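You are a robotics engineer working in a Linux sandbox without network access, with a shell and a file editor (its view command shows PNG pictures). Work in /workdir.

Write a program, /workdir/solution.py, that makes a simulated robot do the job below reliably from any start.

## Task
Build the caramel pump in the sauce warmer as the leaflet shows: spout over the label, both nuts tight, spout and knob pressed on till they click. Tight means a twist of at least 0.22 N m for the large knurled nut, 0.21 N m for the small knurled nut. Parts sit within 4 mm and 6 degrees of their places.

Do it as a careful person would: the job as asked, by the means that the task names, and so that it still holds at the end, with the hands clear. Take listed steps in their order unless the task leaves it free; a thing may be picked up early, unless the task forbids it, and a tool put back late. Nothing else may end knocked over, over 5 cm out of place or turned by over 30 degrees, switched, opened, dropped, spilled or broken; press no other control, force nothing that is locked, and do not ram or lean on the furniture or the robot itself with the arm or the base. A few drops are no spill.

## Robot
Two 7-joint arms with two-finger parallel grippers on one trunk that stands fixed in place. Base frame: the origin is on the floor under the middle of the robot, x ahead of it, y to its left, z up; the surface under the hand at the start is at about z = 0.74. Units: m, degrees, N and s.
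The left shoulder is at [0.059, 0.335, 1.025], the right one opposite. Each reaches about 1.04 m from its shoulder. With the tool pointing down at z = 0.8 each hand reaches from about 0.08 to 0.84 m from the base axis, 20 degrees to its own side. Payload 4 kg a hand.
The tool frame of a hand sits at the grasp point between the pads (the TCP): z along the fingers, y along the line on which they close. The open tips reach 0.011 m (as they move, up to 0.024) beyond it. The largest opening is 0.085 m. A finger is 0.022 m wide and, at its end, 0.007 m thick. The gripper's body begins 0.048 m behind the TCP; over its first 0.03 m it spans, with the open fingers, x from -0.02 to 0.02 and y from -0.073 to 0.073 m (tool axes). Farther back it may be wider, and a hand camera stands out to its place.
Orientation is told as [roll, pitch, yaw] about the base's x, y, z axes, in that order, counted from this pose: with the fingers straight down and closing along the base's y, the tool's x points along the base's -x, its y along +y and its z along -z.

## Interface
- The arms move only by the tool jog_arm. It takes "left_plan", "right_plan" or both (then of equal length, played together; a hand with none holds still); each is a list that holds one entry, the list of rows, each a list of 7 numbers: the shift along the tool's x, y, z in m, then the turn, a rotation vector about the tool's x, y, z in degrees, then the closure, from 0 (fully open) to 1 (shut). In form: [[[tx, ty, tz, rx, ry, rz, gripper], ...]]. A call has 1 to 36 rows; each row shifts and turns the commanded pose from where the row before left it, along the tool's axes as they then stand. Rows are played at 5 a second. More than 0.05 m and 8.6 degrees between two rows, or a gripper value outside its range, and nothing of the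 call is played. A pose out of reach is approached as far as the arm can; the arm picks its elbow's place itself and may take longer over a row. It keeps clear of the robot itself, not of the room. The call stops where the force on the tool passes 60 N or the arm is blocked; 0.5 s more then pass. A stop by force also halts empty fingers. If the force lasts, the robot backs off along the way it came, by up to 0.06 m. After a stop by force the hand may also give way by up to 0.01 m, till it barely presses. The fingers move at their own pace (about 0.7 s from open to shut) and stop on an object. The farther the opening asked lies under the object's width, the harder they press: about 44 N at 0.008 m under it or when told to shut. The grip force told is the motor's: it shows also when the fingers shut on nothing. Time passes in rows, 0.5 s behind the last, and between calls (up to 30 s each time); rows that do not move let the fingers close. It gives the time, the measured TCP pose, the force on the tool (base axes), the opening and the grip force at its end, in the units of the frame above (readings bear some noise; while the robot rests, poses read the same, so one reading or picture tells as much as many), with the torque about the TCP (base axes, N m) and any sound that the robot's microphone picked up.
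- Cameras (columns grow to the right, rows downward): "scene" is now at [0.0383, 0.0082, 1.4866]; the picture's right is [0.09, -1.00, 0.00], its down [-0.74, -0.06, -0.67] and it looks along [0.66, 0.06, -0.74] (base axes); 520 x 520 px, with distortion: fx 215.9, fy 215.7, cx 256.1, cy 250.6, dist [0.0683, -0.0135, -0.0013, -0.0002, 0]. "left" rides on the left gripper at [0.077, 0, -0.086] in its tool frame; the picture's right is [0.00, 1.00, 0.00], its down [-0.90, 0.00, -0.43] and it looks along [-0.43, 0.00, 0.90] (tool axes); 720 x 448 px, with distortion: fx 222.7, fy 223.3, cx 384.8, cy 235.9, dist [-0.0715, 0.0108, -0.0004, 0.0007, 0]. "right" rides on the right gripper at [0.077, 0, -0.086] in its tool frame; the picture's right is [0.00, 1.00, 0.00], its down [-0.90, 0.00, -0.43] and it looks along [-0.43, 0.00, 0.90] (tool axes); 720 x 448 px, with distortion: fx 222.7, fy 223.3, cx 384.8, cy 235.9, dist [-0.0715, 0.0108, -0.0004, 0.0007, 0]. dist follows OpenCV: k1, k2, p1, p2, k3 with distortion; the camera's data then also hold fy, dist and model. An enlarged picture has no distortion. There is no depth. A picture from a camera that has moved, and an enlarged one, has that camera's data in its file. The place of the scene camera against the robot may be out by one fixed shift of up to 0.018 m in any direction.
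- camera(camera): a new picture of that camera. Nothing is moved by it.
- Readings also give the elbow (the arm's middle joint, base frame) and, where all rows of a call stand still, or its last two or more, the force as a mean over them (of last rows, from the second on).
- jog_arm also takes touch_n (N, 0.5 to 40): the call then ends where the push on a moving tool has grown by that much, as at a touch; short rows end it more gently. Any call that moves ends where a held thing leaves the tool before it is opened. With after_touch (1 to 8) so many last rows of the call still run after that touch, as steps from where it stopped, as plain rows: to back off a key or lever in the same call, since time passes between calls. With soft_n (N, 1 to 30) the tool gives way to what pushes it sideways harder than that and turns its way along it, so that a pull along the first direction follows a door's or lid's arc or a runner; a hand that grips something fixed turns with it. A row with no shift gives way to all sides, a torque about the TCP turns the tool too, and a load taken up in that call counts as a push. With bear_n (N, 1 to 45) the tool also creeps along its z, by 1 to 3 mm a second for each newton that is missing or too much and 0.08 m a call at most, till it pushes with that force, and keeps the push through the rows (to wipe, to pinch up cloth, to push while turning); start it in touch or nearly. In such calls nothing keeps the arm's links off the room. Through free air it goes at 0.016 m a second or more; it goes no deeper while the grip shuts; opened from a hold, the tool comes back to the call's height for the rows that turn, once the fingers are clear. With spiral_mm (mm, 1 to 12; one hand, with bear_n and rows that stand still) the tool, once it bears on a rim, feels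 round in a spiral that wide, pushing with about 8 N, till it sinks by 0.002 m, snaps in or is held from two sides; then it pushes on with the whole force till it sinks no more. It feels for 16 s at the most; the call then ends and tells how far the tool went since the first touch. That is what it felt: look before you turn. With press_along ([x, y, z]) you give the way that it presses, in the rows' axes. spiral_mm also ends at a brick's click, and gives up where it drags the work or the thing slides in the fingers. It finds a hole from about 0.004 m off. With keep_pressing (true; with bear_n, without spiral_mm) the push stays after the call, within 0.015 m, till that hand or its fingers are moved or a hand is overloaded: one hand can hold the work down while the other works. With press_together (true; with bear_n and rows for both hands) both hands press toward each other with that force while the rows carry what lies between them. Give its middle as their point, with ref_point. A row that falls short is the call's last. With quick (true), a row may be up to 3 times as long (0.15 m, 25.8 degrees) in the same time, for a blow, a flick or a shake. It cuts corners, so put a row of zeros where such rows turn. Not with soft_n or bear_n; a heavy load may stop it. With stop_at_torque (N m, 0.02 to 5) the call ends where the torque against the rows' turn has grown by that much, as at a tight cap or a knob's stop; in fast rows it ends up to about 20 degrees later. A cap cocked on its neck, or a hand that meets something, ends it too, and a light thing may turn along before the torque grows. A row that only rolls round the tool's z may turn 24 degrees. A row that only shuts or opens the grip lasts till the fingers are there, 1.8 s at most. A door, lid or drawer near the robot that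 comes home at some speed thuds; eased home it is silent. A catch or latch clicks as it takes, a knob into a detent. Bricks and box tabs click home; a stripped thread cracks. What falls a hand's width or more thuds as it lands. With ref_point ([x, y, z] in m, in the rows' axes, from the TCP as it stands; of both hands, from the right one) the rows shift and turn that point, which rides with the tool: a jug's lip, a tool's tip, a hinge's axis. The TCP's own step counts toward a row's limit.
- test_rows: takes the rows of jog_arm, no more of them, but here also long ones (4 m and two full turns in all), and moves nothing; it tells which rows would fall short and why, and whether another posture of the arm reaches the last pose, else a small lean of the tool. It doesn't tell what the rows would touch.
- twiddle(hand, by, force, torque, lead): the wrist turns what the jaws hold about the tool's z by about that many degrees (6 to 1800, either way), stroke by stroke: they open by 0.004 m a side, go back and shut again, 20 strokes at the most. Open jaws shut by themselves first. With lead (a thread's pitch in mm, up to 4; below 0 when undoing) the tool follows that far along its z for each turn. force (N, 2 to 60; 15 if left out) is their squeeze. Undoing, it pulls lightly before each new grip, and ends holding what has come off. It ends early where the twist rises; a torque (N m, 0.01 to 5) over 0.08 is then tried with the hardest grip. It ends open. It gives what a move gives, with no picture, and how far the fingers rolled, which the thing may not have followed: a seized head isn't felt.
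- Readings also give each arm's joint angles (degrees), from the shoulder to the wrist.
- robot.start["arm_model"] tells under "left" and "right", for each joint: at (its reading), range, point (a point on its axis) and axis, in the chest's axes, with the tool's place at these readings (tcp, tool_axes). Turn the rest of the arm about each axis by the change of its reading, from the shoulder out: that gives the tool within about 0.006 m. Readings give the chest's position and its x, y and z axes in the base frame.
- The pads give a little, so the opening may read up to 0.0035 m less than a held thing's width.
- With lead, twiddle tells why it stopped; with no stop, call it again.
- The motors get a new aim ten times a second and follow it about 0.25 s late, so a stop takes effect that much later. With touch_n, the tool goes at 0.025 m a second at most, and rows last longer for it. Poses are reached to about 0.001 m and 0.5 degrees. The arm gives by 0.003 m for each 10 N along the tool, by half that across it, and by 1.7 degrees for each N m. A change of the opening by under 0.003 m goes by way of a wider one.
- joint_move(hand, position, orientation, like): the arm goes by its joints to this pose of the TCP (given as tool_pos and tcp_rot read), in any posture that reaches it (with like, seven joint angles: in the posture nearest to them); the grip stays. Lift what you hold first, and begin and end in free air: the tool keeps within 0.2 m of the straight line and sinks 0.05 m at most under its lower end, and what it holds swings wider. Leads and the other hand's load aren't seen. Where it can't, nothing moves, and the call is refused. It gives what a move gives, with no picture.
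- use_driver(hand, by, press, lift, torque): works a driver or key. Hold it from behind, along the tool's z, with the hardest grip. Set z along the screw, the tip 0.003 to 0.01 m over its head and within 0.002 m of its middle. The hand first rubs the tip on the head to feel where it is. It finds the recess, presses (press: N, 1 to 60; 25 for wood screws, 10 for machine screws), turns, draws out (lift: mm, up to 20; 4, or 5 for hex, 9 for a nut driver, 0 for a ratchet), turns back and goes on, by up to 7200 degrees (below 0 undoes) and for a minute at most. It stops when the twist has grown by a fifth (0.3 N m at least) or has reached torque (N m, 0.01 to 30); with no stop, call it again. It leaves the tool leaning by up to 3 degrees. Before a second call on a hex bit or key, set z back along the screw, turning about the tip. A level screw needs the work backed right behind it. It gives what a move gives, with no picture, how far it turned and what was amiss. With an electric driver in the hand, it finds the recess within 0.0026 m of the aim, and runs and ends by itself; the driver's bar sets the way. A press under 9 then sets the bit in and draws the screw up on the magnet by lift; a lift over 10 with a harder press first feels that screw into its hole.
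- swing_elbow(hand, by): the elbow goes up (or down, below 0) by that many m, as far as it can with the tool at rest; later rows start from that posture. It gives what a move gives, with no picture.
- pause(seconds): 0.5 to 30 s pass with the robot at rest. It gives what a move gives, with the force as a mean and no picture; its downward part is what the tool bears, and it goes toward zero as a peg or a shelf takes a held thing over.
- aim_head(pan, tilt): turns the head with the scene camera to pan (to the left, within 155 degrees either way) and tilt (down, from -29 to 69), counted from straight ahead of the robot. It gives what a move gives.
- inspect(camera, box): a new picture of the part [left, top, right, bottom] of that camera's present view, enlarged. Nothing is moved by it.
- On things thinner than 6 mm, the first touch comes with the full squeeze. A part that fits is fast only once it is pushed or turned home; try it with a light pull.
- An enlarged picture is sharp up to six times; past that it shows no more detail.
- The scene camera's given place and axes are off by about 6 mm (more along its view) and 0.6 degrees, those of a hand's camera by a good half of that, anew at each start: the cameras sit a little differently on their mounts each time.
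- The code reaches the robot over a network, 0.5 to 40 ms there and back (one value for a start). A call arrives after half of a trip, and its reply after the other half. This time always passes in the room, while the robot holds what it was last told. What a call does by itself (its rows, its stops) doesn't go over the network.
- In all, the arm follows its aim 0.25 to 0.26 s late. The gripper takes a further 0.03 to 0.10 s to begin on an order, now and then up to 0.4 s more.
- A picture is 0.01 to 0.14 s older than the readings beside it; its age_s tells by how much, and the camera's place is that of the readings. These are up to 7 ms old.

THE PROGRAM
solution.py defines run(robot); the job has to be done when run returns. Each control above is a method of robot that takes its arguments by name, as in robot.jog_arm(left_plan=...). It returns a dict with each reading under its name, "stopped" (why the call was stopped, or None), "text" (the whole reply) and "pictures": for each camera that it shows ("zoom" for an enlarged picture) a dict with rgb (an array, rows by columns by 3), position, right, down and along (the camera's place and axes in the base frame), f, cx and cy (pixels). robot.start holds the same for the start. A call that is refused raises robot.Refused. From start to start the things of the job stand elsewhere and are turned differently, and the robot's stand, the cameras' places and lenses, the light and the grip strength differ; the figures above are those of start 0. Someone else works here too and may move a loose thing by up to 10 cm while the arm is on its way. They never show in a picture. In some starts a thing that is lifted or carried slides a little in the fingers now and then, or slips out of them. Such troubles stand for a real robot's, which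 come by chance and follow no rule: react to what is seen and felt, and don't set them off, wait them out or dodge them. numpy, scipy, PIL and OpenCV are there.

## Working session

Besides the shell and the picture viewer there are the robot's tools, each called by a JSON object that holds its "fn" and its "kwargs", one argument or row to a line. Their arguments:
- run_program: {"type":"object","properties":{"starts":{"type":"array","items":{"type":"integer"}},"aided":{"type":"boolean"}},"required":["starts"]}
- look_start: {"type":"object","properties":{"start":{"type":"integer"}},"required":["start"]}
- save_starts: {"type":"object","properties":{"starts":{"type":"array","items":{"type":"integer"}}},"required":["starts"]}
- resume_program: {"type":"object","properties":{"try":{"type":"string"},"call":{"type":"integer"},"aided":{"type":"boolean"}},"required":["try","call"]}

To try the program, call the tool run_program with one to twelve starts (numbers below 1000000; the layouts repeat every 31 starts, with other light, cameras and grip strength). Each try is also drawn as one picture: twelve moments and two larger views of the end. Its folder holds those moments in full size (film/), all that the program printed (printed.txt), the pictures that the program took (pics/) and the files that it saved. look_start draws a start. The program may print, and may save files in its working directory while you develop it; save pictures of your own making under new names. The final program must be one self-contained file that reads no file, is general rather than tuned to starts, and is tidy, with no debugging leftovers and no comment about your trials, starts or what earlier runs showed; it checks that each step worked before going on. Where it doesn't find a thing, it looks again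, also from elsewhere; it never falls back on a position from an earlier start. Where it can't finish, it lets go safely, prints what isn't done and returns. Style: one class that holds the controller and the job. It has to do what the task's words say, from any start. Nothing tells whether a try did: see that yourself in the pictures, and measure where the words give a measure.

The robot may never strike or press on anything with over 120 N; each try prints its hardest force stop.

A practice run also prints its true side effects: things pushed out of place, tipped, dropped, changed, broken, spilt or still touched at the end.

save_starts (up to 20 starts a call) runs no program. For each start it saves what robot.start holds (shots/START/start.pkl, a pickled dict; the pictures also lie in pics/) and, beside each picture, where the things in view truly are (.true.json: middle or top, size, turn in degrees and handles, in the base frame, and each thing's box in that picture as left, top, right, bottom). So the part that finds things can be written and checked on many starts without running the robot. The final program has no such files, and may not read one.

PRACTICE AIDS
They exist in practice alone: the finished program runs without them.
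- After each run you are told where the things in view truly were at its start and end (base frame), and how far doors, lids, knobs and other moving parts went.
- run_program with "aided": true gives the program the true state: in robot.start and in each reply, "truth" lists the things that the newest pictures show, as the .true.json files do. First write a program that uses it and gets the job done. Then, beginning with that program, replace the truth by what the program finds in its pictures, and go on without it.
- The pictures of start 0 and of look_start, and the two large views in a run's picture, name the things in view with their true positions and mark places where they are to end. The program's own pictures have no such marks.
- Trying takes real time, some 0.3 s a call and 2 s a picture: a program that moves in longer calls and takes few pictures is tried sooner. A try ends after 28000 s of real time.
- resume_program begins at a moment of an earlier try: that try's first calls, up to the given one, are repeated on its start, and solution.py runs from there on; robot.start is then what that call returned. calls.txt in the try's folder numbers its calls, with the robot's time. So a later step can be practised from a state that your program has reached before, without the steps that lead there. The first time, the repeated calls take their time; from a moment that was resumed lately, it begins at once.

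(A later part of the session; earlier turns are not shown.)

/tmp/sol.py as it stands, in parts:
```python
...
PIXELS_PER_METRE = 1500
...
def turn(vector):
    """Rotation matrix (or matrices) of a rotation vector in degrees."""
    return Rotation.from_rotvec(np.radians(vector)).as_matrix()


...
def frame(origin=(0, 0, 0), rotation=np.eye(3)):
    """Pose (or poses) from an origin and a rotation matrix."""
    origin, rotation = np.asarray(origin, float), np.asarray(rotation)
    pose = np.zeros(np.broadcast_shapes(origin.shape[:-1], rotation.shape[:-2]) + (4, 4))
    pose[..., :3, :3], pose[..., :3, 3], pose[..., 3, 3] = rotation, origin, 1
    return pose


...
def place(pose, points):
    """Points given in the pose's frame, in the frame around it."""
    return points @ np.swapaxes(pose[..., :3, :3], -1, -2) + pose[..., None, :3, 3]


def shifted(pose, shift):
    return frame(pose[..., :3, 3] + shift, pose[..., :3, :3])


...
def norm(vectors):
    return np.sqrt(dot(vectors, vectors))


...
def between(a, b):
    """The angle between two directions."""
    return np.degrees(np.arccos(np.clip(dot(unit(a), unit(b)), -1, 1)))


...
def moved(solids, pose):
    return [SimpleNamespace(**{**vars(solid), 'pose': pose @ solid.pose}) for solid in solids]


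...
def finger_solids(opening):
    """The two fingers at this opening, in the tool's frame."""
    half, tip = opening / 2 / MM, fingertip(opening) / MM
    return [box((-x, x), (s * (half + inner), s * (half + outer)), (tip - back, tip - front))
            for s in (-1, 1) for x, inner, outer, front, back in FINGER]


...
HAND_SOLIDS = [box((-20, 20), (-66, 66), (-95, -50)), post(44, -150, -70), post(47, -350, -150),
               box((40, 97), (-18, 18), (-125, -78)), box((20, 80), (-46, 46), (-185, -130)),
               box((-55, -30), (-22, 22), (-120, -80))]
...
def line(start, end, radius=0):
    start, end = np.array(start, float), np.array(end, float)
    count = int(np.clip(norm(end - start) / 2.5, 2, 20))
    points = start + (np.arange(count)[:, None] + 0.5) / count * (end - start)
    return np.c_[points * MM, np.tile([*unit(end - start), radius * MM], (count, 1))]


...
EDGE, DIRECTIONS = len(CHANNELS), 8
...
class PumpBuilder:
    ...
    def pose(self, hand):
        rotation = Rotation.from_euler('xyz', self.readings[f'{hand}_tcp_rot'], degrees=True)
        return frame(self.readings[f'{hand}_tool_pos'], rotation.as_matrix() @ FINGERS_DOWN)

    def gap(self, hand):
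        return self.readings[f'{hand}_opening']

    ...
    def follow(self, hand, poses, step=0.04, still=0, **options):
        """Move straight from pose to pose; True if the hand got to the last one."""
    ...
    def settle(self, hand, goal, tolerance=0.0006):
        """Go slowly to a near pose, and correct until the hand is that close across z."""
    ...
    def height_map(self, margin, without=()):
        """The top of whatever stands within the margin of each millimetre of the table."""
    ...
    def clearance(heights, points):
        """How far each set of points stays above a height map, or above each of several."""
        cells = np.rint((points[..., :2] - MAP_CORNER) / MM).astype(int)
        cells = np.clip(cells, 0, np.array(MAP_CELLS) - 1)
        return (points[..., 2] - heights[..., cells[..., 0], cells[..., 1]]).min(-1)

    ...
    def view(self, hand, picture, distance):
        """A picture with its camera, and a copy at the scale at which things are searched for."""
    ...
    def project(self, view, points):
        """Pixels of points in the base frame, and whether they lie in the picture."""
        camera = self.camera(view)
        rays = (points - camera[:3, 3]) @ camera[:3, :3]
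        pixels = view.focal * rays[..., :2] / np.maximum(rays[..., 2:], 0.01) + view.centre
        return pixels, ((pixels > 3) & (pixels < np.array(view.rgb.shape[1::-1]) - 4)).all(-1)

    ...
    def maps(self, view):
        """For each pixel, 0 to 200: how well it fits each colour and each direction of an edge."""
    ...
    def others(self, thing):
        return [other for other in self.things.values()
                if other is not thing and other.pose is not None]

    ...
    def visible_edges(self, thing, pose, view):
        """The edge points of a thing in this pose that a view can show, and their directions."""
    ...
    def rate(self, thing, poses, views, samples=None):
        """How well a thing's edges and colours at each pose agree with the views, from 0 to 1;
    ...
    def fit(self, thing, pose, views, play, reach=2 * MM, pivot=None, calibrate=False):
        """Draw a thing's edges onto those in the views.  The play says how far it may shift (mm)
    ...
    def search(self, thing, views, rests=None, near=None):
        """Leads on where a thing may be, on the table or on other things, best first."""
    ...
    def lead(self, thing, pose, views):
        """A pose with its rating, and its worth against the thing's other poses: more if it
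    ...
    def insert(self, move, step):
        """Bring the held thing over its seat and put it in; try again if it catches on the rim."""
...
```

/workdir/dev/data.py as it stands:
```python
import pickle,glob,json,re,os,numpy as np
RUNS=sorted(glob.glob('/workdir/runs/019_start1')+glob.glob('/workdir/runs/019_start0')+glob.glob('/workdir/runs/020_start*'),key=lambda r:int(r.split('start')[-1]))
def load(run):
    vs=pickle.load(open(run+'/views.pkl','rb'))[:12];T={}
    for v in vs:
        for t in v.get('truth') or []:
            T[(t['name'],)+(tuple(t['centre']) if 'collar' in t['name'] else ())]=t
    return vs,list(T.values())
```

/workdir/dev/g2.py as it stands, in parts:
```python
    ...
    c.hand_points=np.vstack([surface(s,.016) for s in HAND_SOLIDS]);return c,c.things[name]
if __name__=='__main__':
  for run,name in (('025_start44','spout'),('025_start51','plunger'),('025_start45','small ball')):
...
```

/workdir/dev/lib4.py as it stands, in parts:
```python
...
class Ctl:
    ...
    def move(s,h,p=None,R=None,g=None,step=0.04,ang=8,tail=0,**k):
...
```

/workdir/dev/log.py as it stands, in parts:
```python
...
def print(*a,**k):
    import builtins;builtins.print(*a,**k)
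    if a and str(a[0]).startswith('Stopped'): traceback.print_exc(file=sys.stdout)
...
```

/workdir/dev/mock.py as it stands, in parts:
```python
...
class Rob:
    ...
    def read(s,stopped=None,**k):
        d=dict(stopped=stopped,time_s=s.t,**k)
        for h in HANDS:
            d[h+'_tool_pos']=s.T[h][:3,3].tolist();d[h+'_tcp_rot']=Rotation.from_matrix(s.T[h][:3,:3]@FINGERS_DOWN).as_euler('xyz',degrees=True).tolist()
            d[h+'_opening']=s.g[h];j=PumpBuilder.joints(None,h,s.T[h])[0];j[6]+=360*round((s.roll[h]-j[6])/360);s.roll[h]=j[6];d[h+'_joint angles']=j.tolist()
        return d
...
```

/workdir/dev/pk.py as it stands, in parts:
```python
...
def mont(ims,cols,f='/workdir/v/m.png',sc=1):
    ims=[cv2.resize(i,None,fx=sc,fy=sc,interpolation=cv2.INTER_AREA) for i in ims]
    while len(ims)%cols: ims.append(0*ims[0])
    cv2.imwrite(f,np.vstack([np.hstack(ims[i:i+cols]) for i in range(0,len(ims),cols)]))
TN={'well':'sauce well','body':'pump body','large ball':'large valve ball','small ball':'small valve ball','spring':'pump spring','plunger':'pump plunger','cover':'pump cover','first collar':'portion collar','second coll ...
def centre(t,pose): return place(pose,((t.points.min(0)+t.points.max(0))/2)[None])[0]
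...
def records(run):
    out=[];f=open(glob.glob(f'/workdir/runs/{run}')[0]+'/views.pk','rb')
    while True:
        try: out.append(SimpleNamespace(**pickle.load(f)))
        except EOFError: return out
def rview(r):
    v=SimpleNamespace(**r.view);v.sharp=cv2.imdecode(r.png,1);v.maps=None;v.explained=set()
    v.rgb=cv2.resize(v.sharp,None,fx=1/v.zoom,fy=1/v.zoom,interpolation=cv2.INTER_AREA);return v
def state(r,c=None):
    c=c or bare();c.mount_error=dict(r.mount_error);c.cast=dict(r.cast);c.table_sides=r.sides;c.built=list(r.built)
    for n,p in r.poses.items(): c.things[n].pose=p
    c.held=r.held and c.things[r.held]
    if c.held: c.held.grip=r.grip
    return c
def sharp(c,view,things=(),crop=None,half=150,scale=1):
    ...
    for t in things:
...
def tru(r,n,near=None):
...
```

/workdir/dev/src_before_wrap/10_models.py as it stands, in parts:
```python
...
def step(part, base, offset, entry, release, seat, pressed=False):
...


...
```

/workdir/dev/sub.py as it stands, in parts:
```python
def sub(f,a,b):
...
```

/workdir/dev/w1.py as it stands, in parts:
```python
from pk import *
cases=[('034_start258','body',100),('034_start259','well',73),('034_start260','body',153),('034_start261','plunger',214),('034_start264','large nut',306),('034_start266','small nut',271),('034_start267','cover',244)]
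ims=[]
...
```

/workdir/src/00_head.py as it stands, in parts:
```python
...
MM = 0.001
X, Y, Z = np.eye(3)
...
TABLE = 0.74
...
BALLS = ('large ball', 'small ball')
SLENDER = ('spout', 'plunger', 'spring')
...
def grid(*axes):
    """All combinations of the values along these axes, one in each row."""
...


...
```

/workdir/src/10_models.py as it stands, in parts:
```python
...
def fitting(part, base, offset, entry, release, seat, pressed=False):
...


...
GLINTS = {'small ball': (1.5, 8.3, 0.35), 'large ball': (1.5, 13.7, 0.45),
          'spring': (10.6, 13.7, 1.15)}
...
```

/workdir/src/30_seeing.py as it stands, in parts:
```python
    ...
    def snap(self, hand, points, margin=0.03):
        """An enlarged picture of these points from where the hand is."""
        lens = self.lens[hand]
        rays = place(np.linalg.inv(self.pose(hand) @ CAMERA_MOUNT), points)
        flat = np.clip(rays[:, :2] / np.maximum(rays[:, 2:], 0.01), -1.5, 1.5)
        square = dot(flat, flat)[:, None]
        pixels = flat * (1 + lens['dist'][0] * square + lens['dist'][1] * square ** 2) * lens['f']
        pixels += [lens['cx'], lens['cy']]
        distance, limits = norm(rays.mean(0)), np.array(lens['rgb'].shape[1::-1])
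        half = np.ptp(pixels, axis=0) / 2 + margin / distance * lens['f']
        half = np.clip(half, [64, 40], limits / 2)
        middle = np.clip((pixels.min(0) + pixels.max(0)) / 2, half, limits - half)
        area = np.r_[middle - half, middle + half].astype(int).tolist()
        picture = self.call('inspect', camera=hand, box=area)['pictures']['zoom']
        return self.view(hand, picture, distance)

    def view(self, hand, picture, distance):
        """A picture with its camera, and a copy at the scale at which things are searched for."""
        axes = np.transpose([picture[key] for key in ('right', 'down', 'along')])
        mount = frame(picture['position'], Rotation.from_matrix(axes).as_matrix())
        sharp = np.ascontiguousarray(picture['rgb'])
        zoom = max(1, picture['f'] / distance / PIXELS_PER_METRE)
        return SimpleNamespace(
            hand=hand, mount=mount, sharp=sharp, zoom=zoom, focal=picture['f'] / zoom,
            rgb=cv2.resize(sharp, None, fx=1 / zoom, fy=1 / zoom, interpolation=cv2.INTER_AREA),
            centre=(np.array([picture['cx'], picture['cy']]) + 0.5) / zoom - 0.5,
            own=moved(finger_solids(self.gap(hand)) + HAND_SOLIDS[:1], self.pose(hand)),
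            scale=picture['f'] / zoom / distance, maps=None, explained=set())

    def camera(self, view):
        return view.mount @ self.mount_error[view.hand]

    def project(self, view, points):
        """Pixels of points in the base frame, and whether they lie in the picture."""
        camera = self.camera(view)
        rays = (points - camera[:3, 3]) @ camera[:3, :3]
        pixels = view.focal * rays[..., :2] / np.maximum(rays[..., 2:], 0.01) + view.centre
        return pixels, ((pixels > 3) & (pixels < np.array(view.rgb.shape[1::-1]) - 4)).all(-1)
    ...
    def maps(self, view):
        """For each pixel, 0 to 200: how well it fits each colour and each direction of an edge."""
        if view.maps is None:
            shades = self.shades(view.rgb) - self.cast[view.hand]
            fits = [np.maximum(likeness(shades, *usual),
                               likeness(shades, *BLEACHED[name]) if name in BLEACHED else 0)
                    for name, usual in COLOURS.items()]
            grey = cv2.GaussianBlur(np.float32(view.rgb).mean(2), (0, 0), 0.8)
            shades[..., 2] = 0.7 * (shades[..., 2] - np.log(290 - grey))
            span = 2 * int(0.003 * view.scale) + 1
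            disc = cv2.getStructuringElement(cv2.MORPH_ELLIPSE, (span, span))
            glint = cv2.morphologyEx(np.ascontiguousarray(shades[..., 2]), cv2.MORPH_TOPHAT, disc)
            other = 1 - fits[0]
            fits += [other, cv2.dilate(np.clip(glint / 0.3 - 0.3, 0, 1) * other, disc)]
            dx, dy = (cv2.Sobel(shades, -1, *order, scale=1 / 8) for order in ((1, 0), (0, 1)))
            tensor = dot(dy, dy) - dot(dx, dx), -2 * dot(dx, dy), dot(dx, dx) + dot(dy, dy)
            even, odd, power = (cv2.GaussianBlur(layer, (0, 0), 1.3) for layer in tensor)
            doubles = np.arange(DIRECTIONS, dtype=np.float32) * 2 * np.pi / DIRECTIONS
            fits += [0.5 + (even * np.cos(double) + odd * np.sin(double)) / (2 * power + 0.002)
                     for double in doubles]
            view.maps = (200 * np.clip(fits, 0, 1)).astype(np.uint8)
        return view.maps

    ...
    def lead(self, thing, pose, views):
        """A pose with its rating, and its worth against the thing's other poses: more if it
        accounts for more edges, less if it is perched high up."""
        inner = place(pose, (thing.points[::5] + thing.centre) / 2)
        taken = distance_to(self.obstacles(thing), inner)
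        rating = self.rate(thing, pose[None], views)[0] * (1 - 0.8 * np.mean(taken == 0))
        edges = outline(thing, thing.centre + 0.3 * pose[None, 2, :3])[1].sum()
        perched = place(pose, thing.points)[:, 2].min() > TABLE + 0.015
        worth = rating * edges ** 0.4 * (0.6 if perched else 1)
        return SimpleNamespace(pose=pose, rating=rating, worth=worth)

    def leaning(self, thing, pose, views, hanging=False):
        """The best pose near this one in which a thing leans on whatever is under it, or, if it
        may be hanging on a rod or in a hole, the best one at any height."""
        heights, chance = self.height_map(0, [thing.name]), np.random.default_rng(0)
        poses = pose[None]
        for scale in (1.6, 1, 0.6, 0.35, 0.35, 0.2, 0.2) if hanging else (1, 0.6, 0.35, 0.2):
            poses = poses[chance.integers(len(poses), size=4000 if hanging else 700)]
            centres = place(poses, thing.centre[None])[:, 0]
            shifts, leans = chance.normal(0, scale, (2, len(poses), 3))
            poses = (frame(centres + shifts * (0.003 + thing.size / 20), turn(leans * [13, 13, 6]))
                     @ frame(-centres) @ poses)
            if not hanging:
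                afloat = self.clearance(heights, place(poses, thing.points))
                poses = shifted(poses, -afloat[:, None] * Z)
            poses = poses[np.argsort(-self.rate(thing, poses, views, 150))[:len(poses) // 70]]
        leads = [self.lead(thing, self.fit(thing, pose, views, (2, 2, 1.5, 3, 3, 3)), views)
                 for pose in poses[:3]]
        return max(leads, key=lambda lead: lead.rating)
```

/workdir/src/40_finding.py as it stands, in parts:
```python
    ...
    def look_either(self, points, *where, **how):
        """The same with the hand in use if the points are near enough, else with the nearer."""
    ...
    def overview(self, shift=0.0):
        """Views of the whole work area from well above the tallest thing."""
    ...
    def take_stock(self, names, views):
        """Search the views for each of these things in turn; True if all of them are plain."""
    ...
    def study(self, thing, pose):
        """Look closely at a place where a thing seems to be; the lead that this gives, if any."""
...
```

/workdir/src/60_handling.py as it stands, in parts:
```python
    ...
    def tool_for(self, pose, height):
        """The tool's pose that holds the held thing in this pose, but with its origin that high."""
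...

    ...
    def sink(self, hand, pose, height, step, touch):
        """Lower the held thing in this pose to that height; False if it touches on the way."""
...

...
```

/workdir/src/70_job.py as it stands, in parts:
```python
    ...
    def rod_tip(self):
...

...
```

View /workdir/v/m.png

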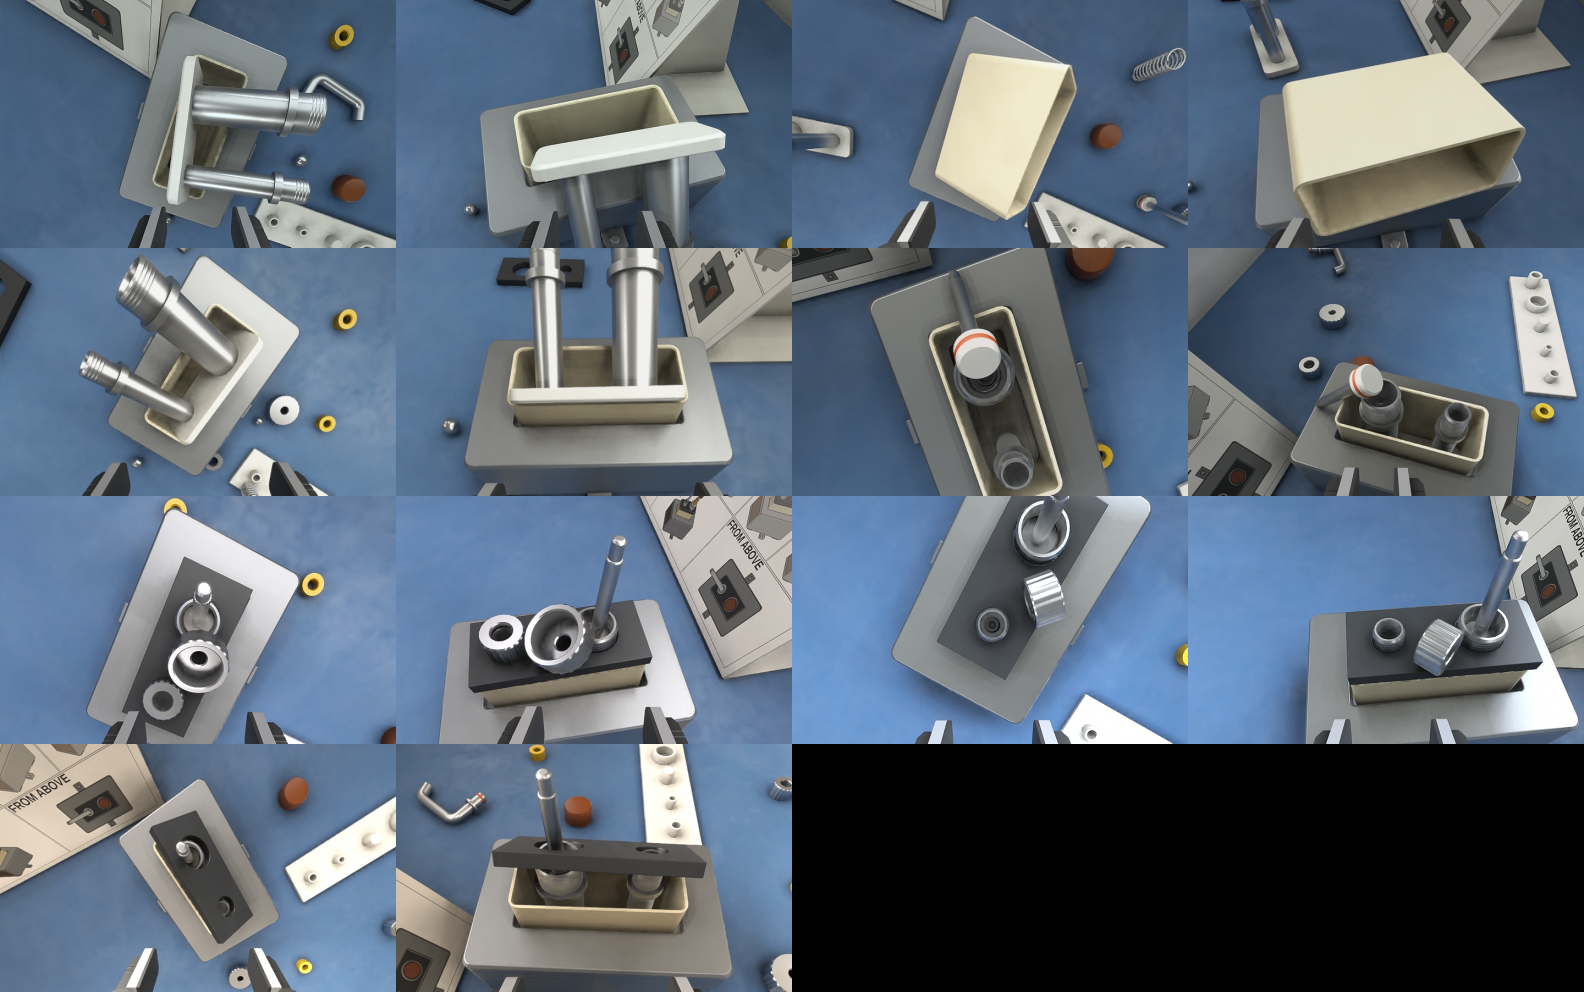

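```bash
cd /workdir; cat > dev/w2.py <<'E'
from pk import *
cases=[('034_start258','body',100),('034_start259','well',73),('034_start260','body',153),('034_start260','well',81),('034_start261','plunger',214),('034_start264','large nut',306),('034_start266','small nut',271),('034_start267','cover',244),('034_start265','plunger',209),('034_start262','spring',197),('034_start267','knob',619)]
def coarser(view,f):
    return SimpleNamespace(**{**vars(view),'rgb':cv2.resize(view.rgb,None,fx=1/f,fy=1/f,interpolation=cv2.INTER_AREA),'zoom':view.zoom*f,'focal':view.focal/f,'centre':(view.centre+.5)/f-.5,'scale':view.scale/f,'maps':None,'explained':set()})
def prep(c,t,v,wipe):
    m=c.maps(v);m[0]=200
    if wipe:
        tr=np.zeros(v.rgb.shape[:2],np.uint8)
        for o in c.others(t):
            P,T=c.visible_edges(o,o.pose,v);r=T*max(.002,o.size/40)
            for e in c.project(v,np.stack([P-r,P+r],1))[0].astype(int): cv2.line(tr,*e.tolist(),1,3)
        m[EDGE:,tr>0]=np.minimum(m[EDGE:,tr>0],110)
    return v
def wide(c,t,views,N,px,wipe,seed=0):
    g=np.random.default_rng(seed);W=c.things['warmer'].pose;H=c.height_map(0,[t.name])
    pts=np.float32(t.points[g.permutation(len(t.points))[:120]])
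    f0=max(1,views[0].scale*t.size/px);cv=[prep(c,t,coarser(v,f0),wipe) for v in views]
    P=[];R=[]
    for _ in range(N//4000):
        cen=place(W,g.uniform(-1,1,(4000,3))*[.1+.2*t.size,.065+.2*t.size,0])
        p=frame(cen,Rotation.random(4000,g).as_matrix())@frame(-t.centre)
        a=c.clearance(H,place(np.float32(p),pts))+g.exponential(.04*t.size,4000);p=shifted(p,-a[:,None]*Z)
        r=c.rate(t,p,cv,60);k=np.argsort(-r)[:100];P.append(p[k]);R.append(r[k])
    P=np.concatenate(P);r=c.rate(t,P,cv,150);P=P[np.argsort(-r)[:400]]
    for scale,f,keep in((.6,f0,200),(.45,f0,100),(.3,f0**.6,50),(.2,f0**.3,20),(.12,1,8)):
        cv=[prep(c,t,coarser(v,f),wipe) for v in views]
        n=16000//len(P);p=np.repeat(P,n,0);cen=place(p,t.centre[None])[:,0];s,l=g.normal(0,scale,(2,len(p),3))
        p=frame(cen+s*(.003+t.size/20),turn(l*13))@frame(-cen)@p
        r=np.concatenate([c.rate(t,q,cv,150) for q in np.array_split(p,4)]).reshape(len(P),n)
        P=p.reshape(len(P),n,4,4)[np.arange(len(P)),r.argmax(1)][np.argsort(-r.max(1))[:keep]]
    for v in views: c.maps(v)[0]=200
    L=[c.lead(t,c.fit(t,p,views,(2,2,1.5,3,3,3)),views) for p in P]
    return sorted(L,key=lambda l:-l.rating)
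if __name__=='__main__':
  N,px,wipe=[int(a) for a in sys.argv[1:4]];ims=[]
  for run,name,n in cases:
    R=[r for r in records(run) if n-8<=r.n<=n and 'review' in r.tag][-2:]
    c=state(R[-1]);views=[rview(r) for r in R];t=c.things[name];t.pose=None;t0=time.time()
    L=wide(c,t,views,N,px,wipe);x=tru(R[-1],name)
    print(run[-3:],name,f'{time.time()-t0:.0f}s',x and x['tilt'],*[f"| {l.rating:.2f} e{norm(centre(t,l.pose)-x['centre'])*1e3 if x else -1:.0f} t{between(l.pose[:3,2],Z):.0f}" for l in L[:4]],flush=True)
    t.pose=L[0].pose;ims+=[sharp(c,v,[t]) for v in views]
  mont(ims,6,sc=.4)
E
cd dev; export OMP_NUM_THREADS=1; (python3 w2.py 200000 60 1 > /tmp/a.txt 2>&1 &  python3 w2.py 200000 60 0 > /tmp/b.txt 2>&1; wait); cat /tmp/a.txt /tmp/b.txt
```

```text
258 body 15s 139 | 0.77 e100 t102 | 0.76 e173 t139 | 0.76 e171 t139 | 0.72 e178 t139
259 well 12s 79 | 0.66 e7 t95 | 0.66 e6 t97 | 0.63 e7 t82 | 0.63 e8 t85
260 body 13s 56 | 0.68 e112 t109 | 0.51 e27 t124 | 0.49 e28 t124 | 0.48 e30 t124
260 well 14s 35 | 0.44 e33 t47 | 0.41 e30 t49 | 0.38 e39 t133 | 0.37 e46 t52
261 plunger 17s 135 | 0.63 e30 t138 | 0.62 e69 t4 | 0.55 e33 t138 | 0.49 e37 t138
264 large nut 15s 157 | 0.85 e1 t161 | 0.83 e1 t157 | 0.82 e1 t158 | 0.80 e4 t160
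266 small nut 13s 90 | 0.80 e92 t71 | 0.79 e120 t71 | 0.79 e125 t106 | 0.76 e122 t73
267 cover 16s 35 | 0.64 e1 t145 | 0.37 e30 t82 | 0.36 e22 t82 | 0.35 e50 t130
265 plunger 15s 94 | 0.46 e215 t22 | 0.43 e199 t27 | 0.43 e199 t34 | 0.38 e221 t23
262 spring 13s 90 | 0.37 e221 t175 | 0.37 e219 t4 | 0.30 e227 t4 | 0.28 e226 t3
267 knob 13s 90 | 0.02 e973 t14 | 0.02 e976 t8 | 0.02 e978 t4 | 0.02 e981 t15
258 body 14s 139 | 0.83 e113 t105 | 0.82 e110 t104 | 0.78 e107 t98 | 0.41 e54 t80
259 well 15s 79 | 0.66 e7 t95 | 0.65 e6 t97 | 0.63 e7 t83 | 0.63 e7 t83
260 body 13s 56 | 0.53 e28 t125 | 0.51 e27 t125 | 0.51 e37 t125 | 0.51 e26 t124
260 well 14s 35 | 0.48 e41 t94 | 0.48 e19 t96 | 0.48 e19 t94 | 0.40 e68 t118
261 plunger 13s 135 | 0.61 e33 t140 | 0.57 e34 t138 | 0.54 e33 t144 | 0.42 e58 t7
264 large nut 14s 157 | 0.85 e1 t160 | 0.85 e2 t161 | 0.85 e1 t159 | 0.84 e1 t160
266 small nut 11s 90 | 0.77 e1 t90 | 0.76 e120 t107 | 0.73 e121 t113 | 0.70 e124 t115
267 cover 15s 35 | 0.64 e0 t145 | 0.49 e1 t150 | 0.49 e45 t49 | 0.48 e34 t45
265 plunger 13s 94 | 0.39 e264 t4 | 0.39 e263 t6 | 0.37 e269 t37 | 0.36 e267 t11
262 spring 12s 90 | 0.38 e221 t176 | 0.37 e220 t177 | 0.37 e220 t2 | 0.36 e219 t2
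267 knob 14s 90 | 0.02 e978 t7 | 0.00 e924 t43 | 0.00 e924 t44 | 0.00 e923 t43
```

```bash
cd /workdir/dev; python3 - <<'E'
s=open('w2.py').read()
s=s.replace("def wide(","def both(c,t,p,vs,n=None):\n    return np.sqrt(np.prod([c.rate(t,p,[v],n) for v in vs],0))\ndef wide(")
s=s.replace("c.rate(t,p,cv,60)","both(c,t,p,cv,60)").replace("c.rate(t,P,cv,150)","both(c,t,P,cv,150)").replace("c.rate(t,q,cv,150)","both(c,t,q,cv,150)")
s=s.replace("    return sorted(L,","    for l in L: l.rating*=both(c,t,l.pose[None],views)[0]/max(1e-6,c.rate(t,l.pose[None],views)[0])\n    return sorted(L,")
open('w2.py','w').write(s)
E
export OMP_NUM_THREADS=1; (python3 w2.py 200000 60 1 > /tmp/a.txt 2>&1 &  python3 w2.py 200000 35 0 > /tmp/b.txt 2>&1; wait); cat /tmp/a.txt /tmp/b.txt
```

```text
258 body 14s 139 | 0.49 e91 t95 | 0.47 e88 t93 | 0.47 e90 t95 | 0.45 e91 t94
259 well 16s 79 | 0.71 e6 t80 | 0.71 e6 t80 | 0.71 e6 t80 | 0.70 e5 t80
260 body 17s 56 | 0.70 e85 t98 | 0.69 e85 t98 | 0.62 e92 t100 | 0.61 e87 t98
260 well 17s 35 | 0.88 e1 t35 | 0.62 e4 t149 | 0.60 e5 t30 | 0.57 e14 t102
261 plunger 16s 135 | 0.73 e3 t136 | 0.73 e1 t135 | 0.73 e1 t135 | 0.72 e1 t135
264 large nut 16s 157 | 0.86 e1 t160 | 0.85 e1 t160 | 0.85 e1 t160 | 0.85 e1 t161
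266 small nut 15s 90 | 0.78 e1 t90 | 0.78 e1 t90 | 0.78 e1 t90 | 0.78 e1 t90
267 cover 17s 35 | 0.63 e1 t145 | 0.58 e3 t145 | 0.51 e1 t35 | 0.44 e19 t131
265 plunger 15s 94 | 0.55 e209 t20 | 0.53 e209 t21 | 0.53 e210 t21 | 0.51 e212 t21
262 spring 16s 90 | 0.25 e210 t86 | 0.21 e207 t87 | 0.18 e210 t93 | 0.17 e201 t103
267 knob 15s 90 | 0.04 e905 t105 | 0.04 e905 t98 | 0.04 e905 t101 | 0.04 e908 t96
258 body 16s 139 | 0.58 e186 t141 | 0.50 e178 t78 | 0.37 e105 t100 | 0.36 e177 t135
259 well 14s 79 | 0.71 e6 t80 | 0.70 e6 t80 | 0.70 e6 t80 | 0.70 e6 t80
260 body 16s 56 | 0.69 e86 t98 | 0.69 e86 t98 | 0.68 e86 t98 | 0.65 e112 t107
260 well 16s 35 | 0.88 e1 t35 | 0.85 e2 t144 | 0.77 e4 t38 | 0.57 e50 t71
261 plunger 16s 135 | 0.74 e2 t136 | 0.74 e2 t136 | 0.74 e2 t136 | 0.73 e2 t136
264 large nut 15s 157 | 0.86 e1 t160 | 0.86 e1 t159 | 0.86 e1 t160 | 0.85 e1 t160
266 small nut 14s 90 | 0.78 e1 t90 | 0.78 e1 t90 | 0.78 e1 t90 | 0.77 e1 t90
267 cover 15s 35 | 0.64 e1 t145 | 0.64 e1 t145 | 0.64 e0 t145 | 0.63 e0 t145
265 plunger 13s 94 | 0.55 e210 t21 | 0.55 e206 t27 | 0.53 e204 t26 | 0.52 e211 t21
262 spring 13s 90 | 0.26 e224 t161 | 0.23 e204 t52 | 0.23 e217 t103 | 0.22 e220 t105
267 knob 13s 90 | 0.04 e907 t108 | 0.04 e898 t71 | 0.04 e898 t70 | 0.04 e906 t78
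```

```bash
cd /workdir; cp -r src dev/src_before_askew; cat dev/sub.py; cat > /tmp/ed.py <<'E'
import sys;sys.path.insert(0,'/workdir/dev')
from sub import sub
# --- views
sub('30_seeing.py',"""        return self.view(hand, picture, distance)

    def view(self, hand, picture, distance):
        \"\"\"A picture with its camera, and a copy at the scale at which things are searched for.\"\"\"
        axes = np.transpose([picture[key] for key in ('right', 'down', 'along')])
        mount = frame(picture['position'], Rotation.from_matrix(axes).as_matrix())
        sharp = np.ascontiguousarray(picture['rgb'])
        zoom = max(1, picture['f'] / distance / PIXELS_PER_METRE)
        return SimpleNamespace(
            hand=hand, mount=mount, sharp=sharp, zoom=zoom, focal=picture['f'] / zoom,
            rgb=cv2.resize(sharp, None, fx=1 / zoom, fy=1 / zoom, interpolation=cv2.INTER_AREA),
            centre=(np.array([picture['cx'], picture['cy']]) + 0.5) / zoom - 0.5,
            own=moved(finger_solids(self.gap(hand)) + HAND_SOLIDS[:1], self.pose(hand)),
            scale=picture['f'] / zoom / distance, maps=None, explained=set())
""","""        return self.view(hand, picture, distance)

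    def view(self, hand, picture, distance):
        \"\"\"A picture with its camera, and a copy at the scale at which things are searched for.\"\"\"
        axes = np.transpose([picture[key] for key in ('right', 'down', 'along')])
        view = SimpleNamespace(
            hand=hand, mount=frame(picture['position'], Rotation.from_matrix(axes).as_matrix()),
            sharp=np.ascontiguousarray(picture['rgb']), zoom=1, focal=picture['f'],
            centre=np.array([picture['cx'], picture['cy']]), scale=picture['f'] / distance,
            own=moved(finger_solids(self.gap(hand)) + HAND_SOLIDS[:1], self.pose(hand)),
            of_pump=False)
        return self.reduced(view, PIXELS_PER_METRE)

    @staticmethod
    def reduced(view, scale):
        \"\"\"The same view with at most so many pixels to the metre.\"\"\"
        factor = max(1, view.scale / scale)
        zoom = view.zoom * factor
        rgb = cv2.resize(view.sharp, None, fx=1 / zoom, fy=1 / zoom, interpolation=cv2.INTER_AREA)
        changes = dict(rgb=rgb, zoom=zoom, focal=view.focal / factor, scale=view.scale / factor,
                       centre=(view.centre + 0.5) / factor - 0.5, maps=None, explained=set())
        return SimpleNamespace(**{**vars(view), **changes})
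""")
sub('30_seeing.py',"""            fits += [other, cv2.dilate(np.clip(glint / 0.3 - 0.3, 0, 1) * other, disc)]
""","""            fits += [other, cv2.dilate(np.clip(glint / 0.3 - 0.3, 0, 1) * other, disc)]
            fits[0] = np.maximum(fits[0], view.of_pump)
""")
sub('30_seeing.py',"""    def leaning(self, thing, pose, views, hanging=False):
        \"\"\"The best pose near this one in which a thing leans on whatever is under it, or, if it
        may be hanging on a rod or in a hole, the best one at any height.\"\"\"
        heights, chance = self.height_map(0, [thing.name]), np.random.default_rng(0)
        poses = pose[None]
        for scale in (1.6, 1, 0.6, 0.35, 0.35, 0.2, 0.2) if hanging else (1, 0.6, 0.35, 0.2):
            poses = poses[chance.integers(len(poses), size=4000 if hanging else 700)]
            centres = place(poses, thing.centre[None])[:, 0]
            shifts, leans = chance.normal(0, scale, (2, len(poses), 3))
            poses = (frame(centres + shifts * (0.003 + thing.size / 20), turn(leans * [13, 13, 6]))
                     @ frame(-centres) @ poses)
            if not hanging:
                afloat = self.clearance(heights, place(poses, thing.points))
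                poses = shifted(poses, -afloat[:, None] * Z)
            poses = poses[np.argsort(-self.rate(thing, poses, views, 150))[:len(poses) // 70]]
        leads = [self.lead(thing, self.fit(thing, pose, views, (2, 2, 1.5, 3, 3, 3)), views)
                 for pose in poses[:3]]
        return max(leads, key=lambda lead: lead.rating)
""","""    def shaken(self, thing, poses, scale, leans):
        \"\"\"These poses, each shifted and turned a little at random.\"\"\"
        centres = place(poses, thing.centre[None])[:, 0]
        shifts, turns = self.chance.normal(0, scale, (2, len(poses), 3))
        return (frame(centres + shifts * (0.003 + thing.size / 20), turn(turns * leans))
                @ frame(-centres) @ poses)

    def leaning(self, thing, pose, views):
        \"\"\"The best pose near this one in which a thing leans on whatever is under it.\"\"\"
        heights, poses = self.height_map(0, [thing.name]), pose[None]
        for scale in (1, 0.6, 0.35, 0.2):
            poses = self.shaken(thing, self.chance.choice(poses, 700), scale, (13, 13, 6))
            afloat = self.clearance(heights, place(poses, thing.points))
            poses = shifted(poses, -afloat[:, None] * Z)
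            poses = poses[np.argsort(-self.rate(thing, poses, views, 150))[:10]]
        leads = [self.lead(thing, self.fit(thing, pose, views, ANY_PLAY), views)
                 for pose in poses[:3]]
        return max(leads, key=lambda lead: lead.rating)

    def rate_in_each(self, thing, poses, views, samples=None):
        \"\"\"A rating that is good only if a thing shows in every one of the views.\"\"\"
        ratings = [np.concatenate([self.rate(thing, part, [view], samples)
                                   for part in np.array_split(poses, len(poses) // 4000 + 1)])
                   for view in views]
        return np.prod(ratings, 0) ** (1 / len(views))

    def strewn(self, thing, views):
        \"\"\"The likeliest of very many poses, turned every way, in which a thing lies on the pump or
        has sunk into it somewhat.\"\"\"
        heights, kept = self.height_map(0, [thing.name]), []
        points = np.float32(self.chance.choice(thing.points, 120))
        coarse = [self.reduced(view, COARSE_PIXELS / thing.size) for view in views]
        for _ in range(60):
            spots = self.chance.uniform(-1, 1, (4000, 3)) * (WARMER_TOP + 0.25 * thing.size)
            axes = Rotation.from_quat(self.chance.normal(size=(len(spots), 4))).as_matrix()
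            poses = frame(place(self.things['warmer'].pose, spots), axes) @ frame(-thing.centre)
            afloat = self.clearance(heights, place(np.float32(poses), points))
            afloat += self.chance.exponential(0.04 * thing.size, len(poses))
            poses = shifted(poses, -afloat[:, None] * Z)
            kept.append(poses[np.argsort(-self.rate_in_each(thing, poses, coarse, 60))[:100]])
        return np.concatenate(kept)

    def askew(self, thing, poses, views):
        \"\"\"The leads that come of these poses when they are shaken ever less and judged on ever
        sharper pictures, best first.\"\"\"
        poses = poses[(poses[:, 2, 2] > 0) | (len(thing.rests) > 1)]
        for scale, sharpness, count in ((0, 1, len(poses)), (0.6, 1, 400), (0.45, 1, 200),
                                        (0.3, 1.5, 100), (0.2, 2.2, 50), (0.12, 9, 20)):
            copies = [self.reduced(view, sharpness * COARSE_PIXELS / thing.size) for view in views]
            poses = np.repeat(poses[:count], 16000 // count if scale else 1, 0)
            poses = self.shaken(thing, poses, scale, 13).reshape(count, -1, 4, 4)
            ratings = self.rate_in_each(thing, poses.reshape(-1, 4, 4), copies, 150)
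            ratings = ratings.reshape(count, -1)
            poses = poses[np.arange(count), ratings.argmax(1)][np.argsort(-ratings.max(1))]
        leads = [self.lead(thing, self.fit(thing, pose, views, ANY_PLAY), views)
                 for pose in poses[:10]]
        return sorted(leads, key=lambda lead: -lead.rating)
""")
sub('30_seeing.py',"""        rating = self.rate(thing, pose[None], views)[0] * (1 - 0.8 * np.mean(taken == 0))
""","""        rate = self.rate_in_each if views[0].of_pump else self.rate
        rating = rate(thing, pose[None], views)[0] * (1 - 0.8 * np.mean(taken == 0))
""")
E
grep -n "lodged\|missed_at\|dropped" src/*.py | cut -c1-140
```

```text
def sub(f,a,b):
    f='/workdir/src/'+f if '/' not in f else f
    s=open(f).read();assert s.count(a)==1,(f,a,s.count(a));open(f,'w').write(s.replace(a,b))
src/10_models.py:73:        sketches=None, choices=None, pose=None, last_seen=None, leads=[], missed_at=np.zeros(3),
src/10_models.py:74:        misses=0, tries=0, dropped=False, laid=False, lodged=False, may_lie=name in SLENDER,
src/20_motion.py:72:            thing.pose, thing.dropped, thing.may_lie = None, True, True
src/40_finding.py:152:            if best.rating < SURE or thing.dropped:
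src/40_finding.py:153:                best.worth *= 1.5 if thing.laid and not thing.dropped else 1
src/40_finding.py:232:        thing.pose, thing.views, thing.leads, thing.dropped = best.pose, best.views, [], False
src/60_handling.py:15:        found_again = norm(thing.pose[:3, 3] - thing.missed_at) < 0.005
src/60_handling.py:19:            thing.missed_at = thing.pose[:3, 3]
src/60_handling.py:109:            thing.dropped = thing.may_lie = True
src/60_handling.py:170:        if not thing.lodged:
src/60_handling.py:172:        goal, rise, thing.lodged = None, 0, False
src/70_job.py:66:            self.find_lodged(thing, shifted(seat, 0.015 * Z), views)
src/70_job.py:69:    def find_lodged(self, thing, pose, views):
src/70_job.py:73:        thing.lodged = self.rate(thing, pose[None], views)[0] > PLAIN
src/70_job.py:74:        thing.pose = pose if thing.lodged else None
src/70_job.py:75:        thing.views, thing.missed_at, thing.dropped, thing.may_lie = views, pose[:3, 3], True, True
```

```bash
cd /workdir; python3 - <<'E'
s=open('/tmp/ed.py').read()
a=s.index("        for scale, sharpness, count in ((0, 1, len(poses))");b=s.index("        leads = [self.lead(thing, self.fit(thing, pose, views, ANY_PLAY), views)\n                 for pose in poses[:10]]")
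s=s[:a]+'''        for scale, sharpness, count in ((0.2, 1, 16000), (0.6, 1, 400), (0.45, 1, 200),
                                        (0.3, 1.5, 100), (0.2, 2.2, 50), (0.12, 9, 20)):
            copies = [self.reduced(view, sharpness * COARSE_PIXELS / thing.size) for view in views]
            count = min(count, len(poses))
            poses = self.shaken(thing, np.repeat(poses[:count], 16000 // count, 0), scale, 13)
            ratings = self.rate_in_each(thing, poses, copies, 150).reshape(count, -1)
            poses = poses.reshape(count, -1, 4, 4)[np.arange(count), ratings.argmax(1)]
            poses = poses[np.argsort(-ratings.max(1))]
'''+s[b:]
s+=r'''
sub('00_head.py',"""# The scale of the search, the grades of a sighting, and what the planner charges for each move.
PIXELS_PER_METRE = 1500
PLAIN, SURE, LIKELY, FAINT = 0.67, 0.55, 0.38, 0.15
""","""# The scale of the search and the pixels across a thing at its coarsest, the grades of a sighting,
# the play (mm and degrees) of a thing that lies askew, and what the planner charges for each move.
PIXELS_PER_METRE, COARSE_PIXELS = 1500, 45
PLAIN, SURE, LIKELY, FAINT = 0.67, 0.55, 0.38, 0.15
ANY_PLAY = 2, 2, 1.5, 3, 3, 3
""")
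sub('00_head.py',"""        self.snapped = False
""","""        self.snapped = False
        self.chance = np.random.default_rng(0)
""")
sub('10_models.py',"""        enough=LIKELY if name in SLENDER + BALLS else SURE)
""","""        enough=LIKELY if name in ('spout', 'spring', *BALLS) else SURE, usual=1)


def middle(thing, pose):
    \"\"\"Where a thing's centre is in this pose (or in these).\"\"\"
    return place(pose, thing.centre[None])[..., 0, :]
""")
sub('10_models.py',"""ROUND = 24
""","""ROUND = 24
WARMER_TOP = np.array([100, 65, 80]) * MM
LARGE_TUBE, SMALL_TUBE = 28, -36
""")
for a,b in(("fitting('small ball', 'body', -36","fitting('small ball', 'body', SMALL_TUBE"),("fitting('large ball', 'body', 28","fitting('large ball', 'body', LARGE_TUBE"),("fitting('spring', 'body', 28","fitting('spring', 'body', LARGE_TUBE"),("fitting('plunger', 'body', 28","fitting('plunger', 'body', LARGE_TUBE"),("fitting('small nut', 'body', -36","fitting('small nut', 'body', SMALL_TUBE"),("fitting('large nut', 'body', 28","fitting('large nut', 'body', LARGE_TUBE")): sub('10_models.py',a,b)
f=open('/workdir/src/40_finding.py').read();i=f.index("    def clues(self, thing):")
f=f[:i]+"""    def pump_views(self, points, distance, margin):
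        \"\"\"Two views of a place on the pump, where a part need not have the table around it.\"\"\"
        views = sum((self.look_either(points, distance, *side, margin=margin)
                     for side in ((0, 0), (40, 55))), [])
        if not views:
            raise RuntimeError('no hand gets a view of the pump')
        for view in views:
            view.of_pump = True
        return views

    def find_lodged(self, thing):
        \"\"\"Look for a part that is caught on the pump, from afar and then from close by.\"\"\"
        top = place(self.things['warmer'].pose, grid((-1, 1), (-1, 1), (1, 1.6)) * WARMER_TOP)
        views = self.pump_views(top, 0.3, 0.5 * thing.size)
        poses = self.strewn(thing, views)
        if thing.pose is not None:
            poses = np.vstack([poses, self.shaken(thing, np.array([thing.pose] * 8000), 1.3, 13)])
        leads = self.askew(thing, poses, views)
        if leads[0].rating < 0.8 * thing.enough:
            return None
        thing.pose = leads[0].pose
        views = self.pump_views(place(thing.pose, thing.points), 0.17 + 0.5 * thing.size, 0.04)
        best = self.askew(thing, np.array([lead.pose for lead in leads]), views)[0]
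        best.views = views
        return best if best.rating > 1.1 * thing.enough else None

    def clues(self, thing):
        \"\"\"Poses at which to look for a thing: near where it was, and then anywhere.\"\"\"
        if thing.last_seen is not None:
            area = thing.last_seen * [1, 1, 0] + grid((-0.13, 0.13), (-0.13, 0.13), [TABLE])
            views = self.look_either(area, 0.4)
            thing.leads = self.search(thing, views)[:2] + thing.leads
        for shift in (None, 0.07, -0.07):
            if shift:
                fixed = 'warmer', 'leaflet', *self.built
                loose = [name for name in self.things if name not in fixed]
                self.take_stock(loose, self.overview(shift))
            for _ in range(min(len(thing.leads), 6)):
                lead = thing.leads.pop(0)
                if lead.rating > FAINT:
                    yield lead.pose

    def sightings(self, thing):
        \"\"\"Close looks for a thing: where it was, on the pump if it fell there, and elsewhere.\"\"\"
        tried = []
        if thing.pose is not None:
            thing.last_seen = middle(thing, thing.pose)
            if not thing.lodged:
                tried.append(thing.last_seen)
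                yield self.study(thing, thing.pose)
        if (thing.dropped or thing.lodged) and thing.name not in BALLS:
            if norm((thing.last_seen - self.things['warmer'].pose[:3, 3])[:2]) < 0.18:
                yield self.find_lodged(thing)
        thing.pose = None
        for pose in self.clues(thing):
            if all(norm(middle(thing, pose) - earlier) > 0.008 for earlier in tried):
                tried.append(middle(thing, pose))
                yield self.study(thing, pose)

    def locate(self, thing):
        \"\"\"Make sure of where a loose thing lies. A doubtful sighting counts only when no better
        one turns up.\"\"\"
        best, enough = None, thing.enough if thing.dropped else min(thing.enough, 0.8 * thing.usual)
        for lead in self.sightings(thing):
            thing.pose = None
            if lead and (best is None or lead.rating > best.rating):
                best = lead
            if best and best.rating > enough:
                break
        if best is None:
            thing.pose = None
            raise RuntimeError(f'the {thing.name} was not found')
        thing.pose, thing.views, thing.usual, thing.leads = best.pose, best.views, best.rating, []
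        thing.dropped, thing.lodged = False, best.views[0].of_pump
"""
open('/workdir/src/40_finding.py','w').write(f)
sub('60_handling.py',"found_again = norm(thing.pose[:3, 3] - thing.missed_at) < 0.005","found_again = thing.lodged or norm(thing.pose[:3, 3] - thing.missed_at) < 0.005")
sub('60_handling.py',"        thing.pose, self.held = None, thing\n","        thing.pose, thing.lodged, self.held = None, False, thing\n")
sub('60_handling.py',"""        if not thing.lodged:
            self.locate(thing)
        goal, rise, thing.lodged = None, 0, False
""","""        self.locate(thing)
        goal, rise = None, 0
""")
sub('60_handling.py',"""            tip = self.rod_tip()
            threaded = shifted(pose, (tip - pose[:3, 3]) * [1, 1, 0] * (step.part == 'large nut'))
            if not (self.settle(hand, self.tool_for(threaded, tip[2] + 0.006))
                    and self.sink(hand, threaded, step.entry + 0.012, 0.005, 5)):
                return False
""","""            tip, tube = self.rod_tip(), place(self.things['body'].pose, LARGE_TUBE * MM * X[None])
            threaded = shifted(pose, (tip - tube[0]) * [1, 1, 0])
            way = [self.tool_for(threaded, tip[2] - 0.022), self.tool_for(pose, step.entry + 0.012)]
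            if not (self.settle(hand, self.tool_for(threaded, tip[2] + 0.006))
                    and self.follow(hand, way, step=0.005, touch_n=5)):
                return False
""")
f=open('/workdir/src/70_job.py').read()
i=f.index("        views = sum((self.look_either(target");j=f.index("        bases = {later")
f=f[:i]+"        views = self.pump_views(target, 0.17 + 0.3 * thing.size, 0.06)\n"+f[j:]
i=f.index("            base, sway = self.things[name]");j=f.index("        if thing.name in GLINTS:")
f=f[:i]+"            self.refit(self.things[name], views)\n"+f[j:]
i=f.index("            self.find_lodged(thing, shifted(seat");j=f.index("    def near_seat")
f=f[:i]+"""            thing.pose = shifted(seat, 0.015 * Z)
            thing.lodged = thing.dropped = thing.may_lie = True
        return seated

    def refit(self, base, views):
        \"\"\"Follow a part that sits in its place, as it shifts within its play; the plunger can also
        be knocked well off the vertical.\"\"\"
        sway = 1.5 if base.name == 'plunger' else 0.1
        play, starts = (1, 1, 0.1, sway, sway, 0.7), [base.pose]
        base.pose = self.fit(base, base.pose, views, play, 2.5 * MM, np.zeros(3))
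        rating = self.rate(base, base.pose[None], views)[0]
        if base.name == 'plunger' and rating < SURE:
            leans = turn(grid(*[np.arange(-12, 13, 1.5)] * 2, [0]))
            starts = frame(base.pose[:3, 3], leans)
            start = starts[self.rate(base, starts, views).argmax()]
            pose = self.fit(base, start, views, play, 2.5 * MM, np.zeros(3))
            if self.rate(base, pose[None], views)[0] > 1.2 * rating:
                base.pose = pose

"""+f[j:]
f=f.replace("play, starts = (1, 1, 0.1, sway, sway, 0.7), [base.pose]","play = 1, 1, 0.1, sway, sway, 0.7")
open('/workdir/src/70_job.py','w').write(f)
'''
exec(s)
E
grep -n "centre\[None\]" src/*.py | cut -c1-150; grep -n "middle" src/*.py | cut -c1-130
```

```text
src/20_motion.py:71:            thing.last_seen = place(self.pose(hand) @ thing.grip, thing.centre[None])[0]
src/30_seeing.py:153:            offset, sight = place(other.pose, other.centre[None])[0] - eye, unit(middle - eye)
src/30_seeing.py:175:        centres = place(poses, thing.centre[None])[:, 0]
src/30_seeing.py:344:        centres = place(poses, thing.centre[None])[:, 0]
src/40_finding.py:200:            thing.last_seen = place(thing.pose, thing.centre[None])[0]
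src/40_finding.py:221:            centre = place(pose, thing.centre[None])[0]
src/50_planning.py:160:        centre = place(thing.pose, thing.centre[None])[0]
src/70_job.py:28:            foot = place(thing.pose, thing.centre[None])[0] * [1, 1, 0]
src/70_job.py:71:        thing.last_seen = place(pose, thing.centre[None])[0]
src/70_job.py:80:        last = thing.last_seen if thing.pose is None else place(thing.pose, thing.centre[None])[0]
src/70_job.py:81:        return norm((last - place(self.seat(step), thing.centre[None])[0])[:2]) < 0.05
src/00_head.py:209:            middle, reach = -start[..., axis] / ray[..., axis], np.abs(1 / ray[..., axis])
src/00_head.py:210:            enter, leave = np.maximum(enter, middle - reach), np.minimum(leave, middle + reach)
src/00_head.py:213:            middle = -dot(start, ray) / dot(ray, ray)
src/00_head.py:214:            reach = np.sqrt(np.maximum(middle ** 2 - (dot(start, start) - 1) / dot(ray, ray), 0))
src/00_head.py:215:            enter, leave = np.maximum(enter, middle - reach), np.minimum(leave, middle + reach)
src/10_models.py:44:    along which they close, and how far off their middle it may lie.  Only a firm hold puts a part
src/10_models.py:275:# brought to its usual blue: the middle and the spread of each, and the same in a glare.
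src/10_models.py:292:def likeness(shades, middle, width):
src/10_models.py:294:    return 1 / (1 + norm((shades - np.float32(middle)) / np.float32(width)) ** 6)
src/30_seeing.py:15:        middle = np.clip((pixels.min(0) + pixels.max(0)) / 2, half, limits - half)
src/30_seeing.py:16:        area = np.r_[middle - half, middle + half].astype(int).tolist()
src/30_seeing.py:150:        eye, middle = self.camera(view)[:3, 3], points.reshape(-1, 3).mean(0)
src/30_seeing.py:153:            offset, sight = place(other.pose, other.centre[None])[0] - eye, unit(middle - eye)Traceback (most recent call last):
  File "<stdin>", line 166, in <module>
  File "<string>", line 135, in <module>
  File "/workdir/dev/sub.py", line 3, in sub
    s=open(f).read();assert s.count(a)==1,(f,a,s.count(a));open(f,'w').write(s.replace(a,b))
                            ^^^^^^^^^^^^^
AssertionError: ('/workdir/src/00_head.py', '        self.snapped = False\n', 0)
```

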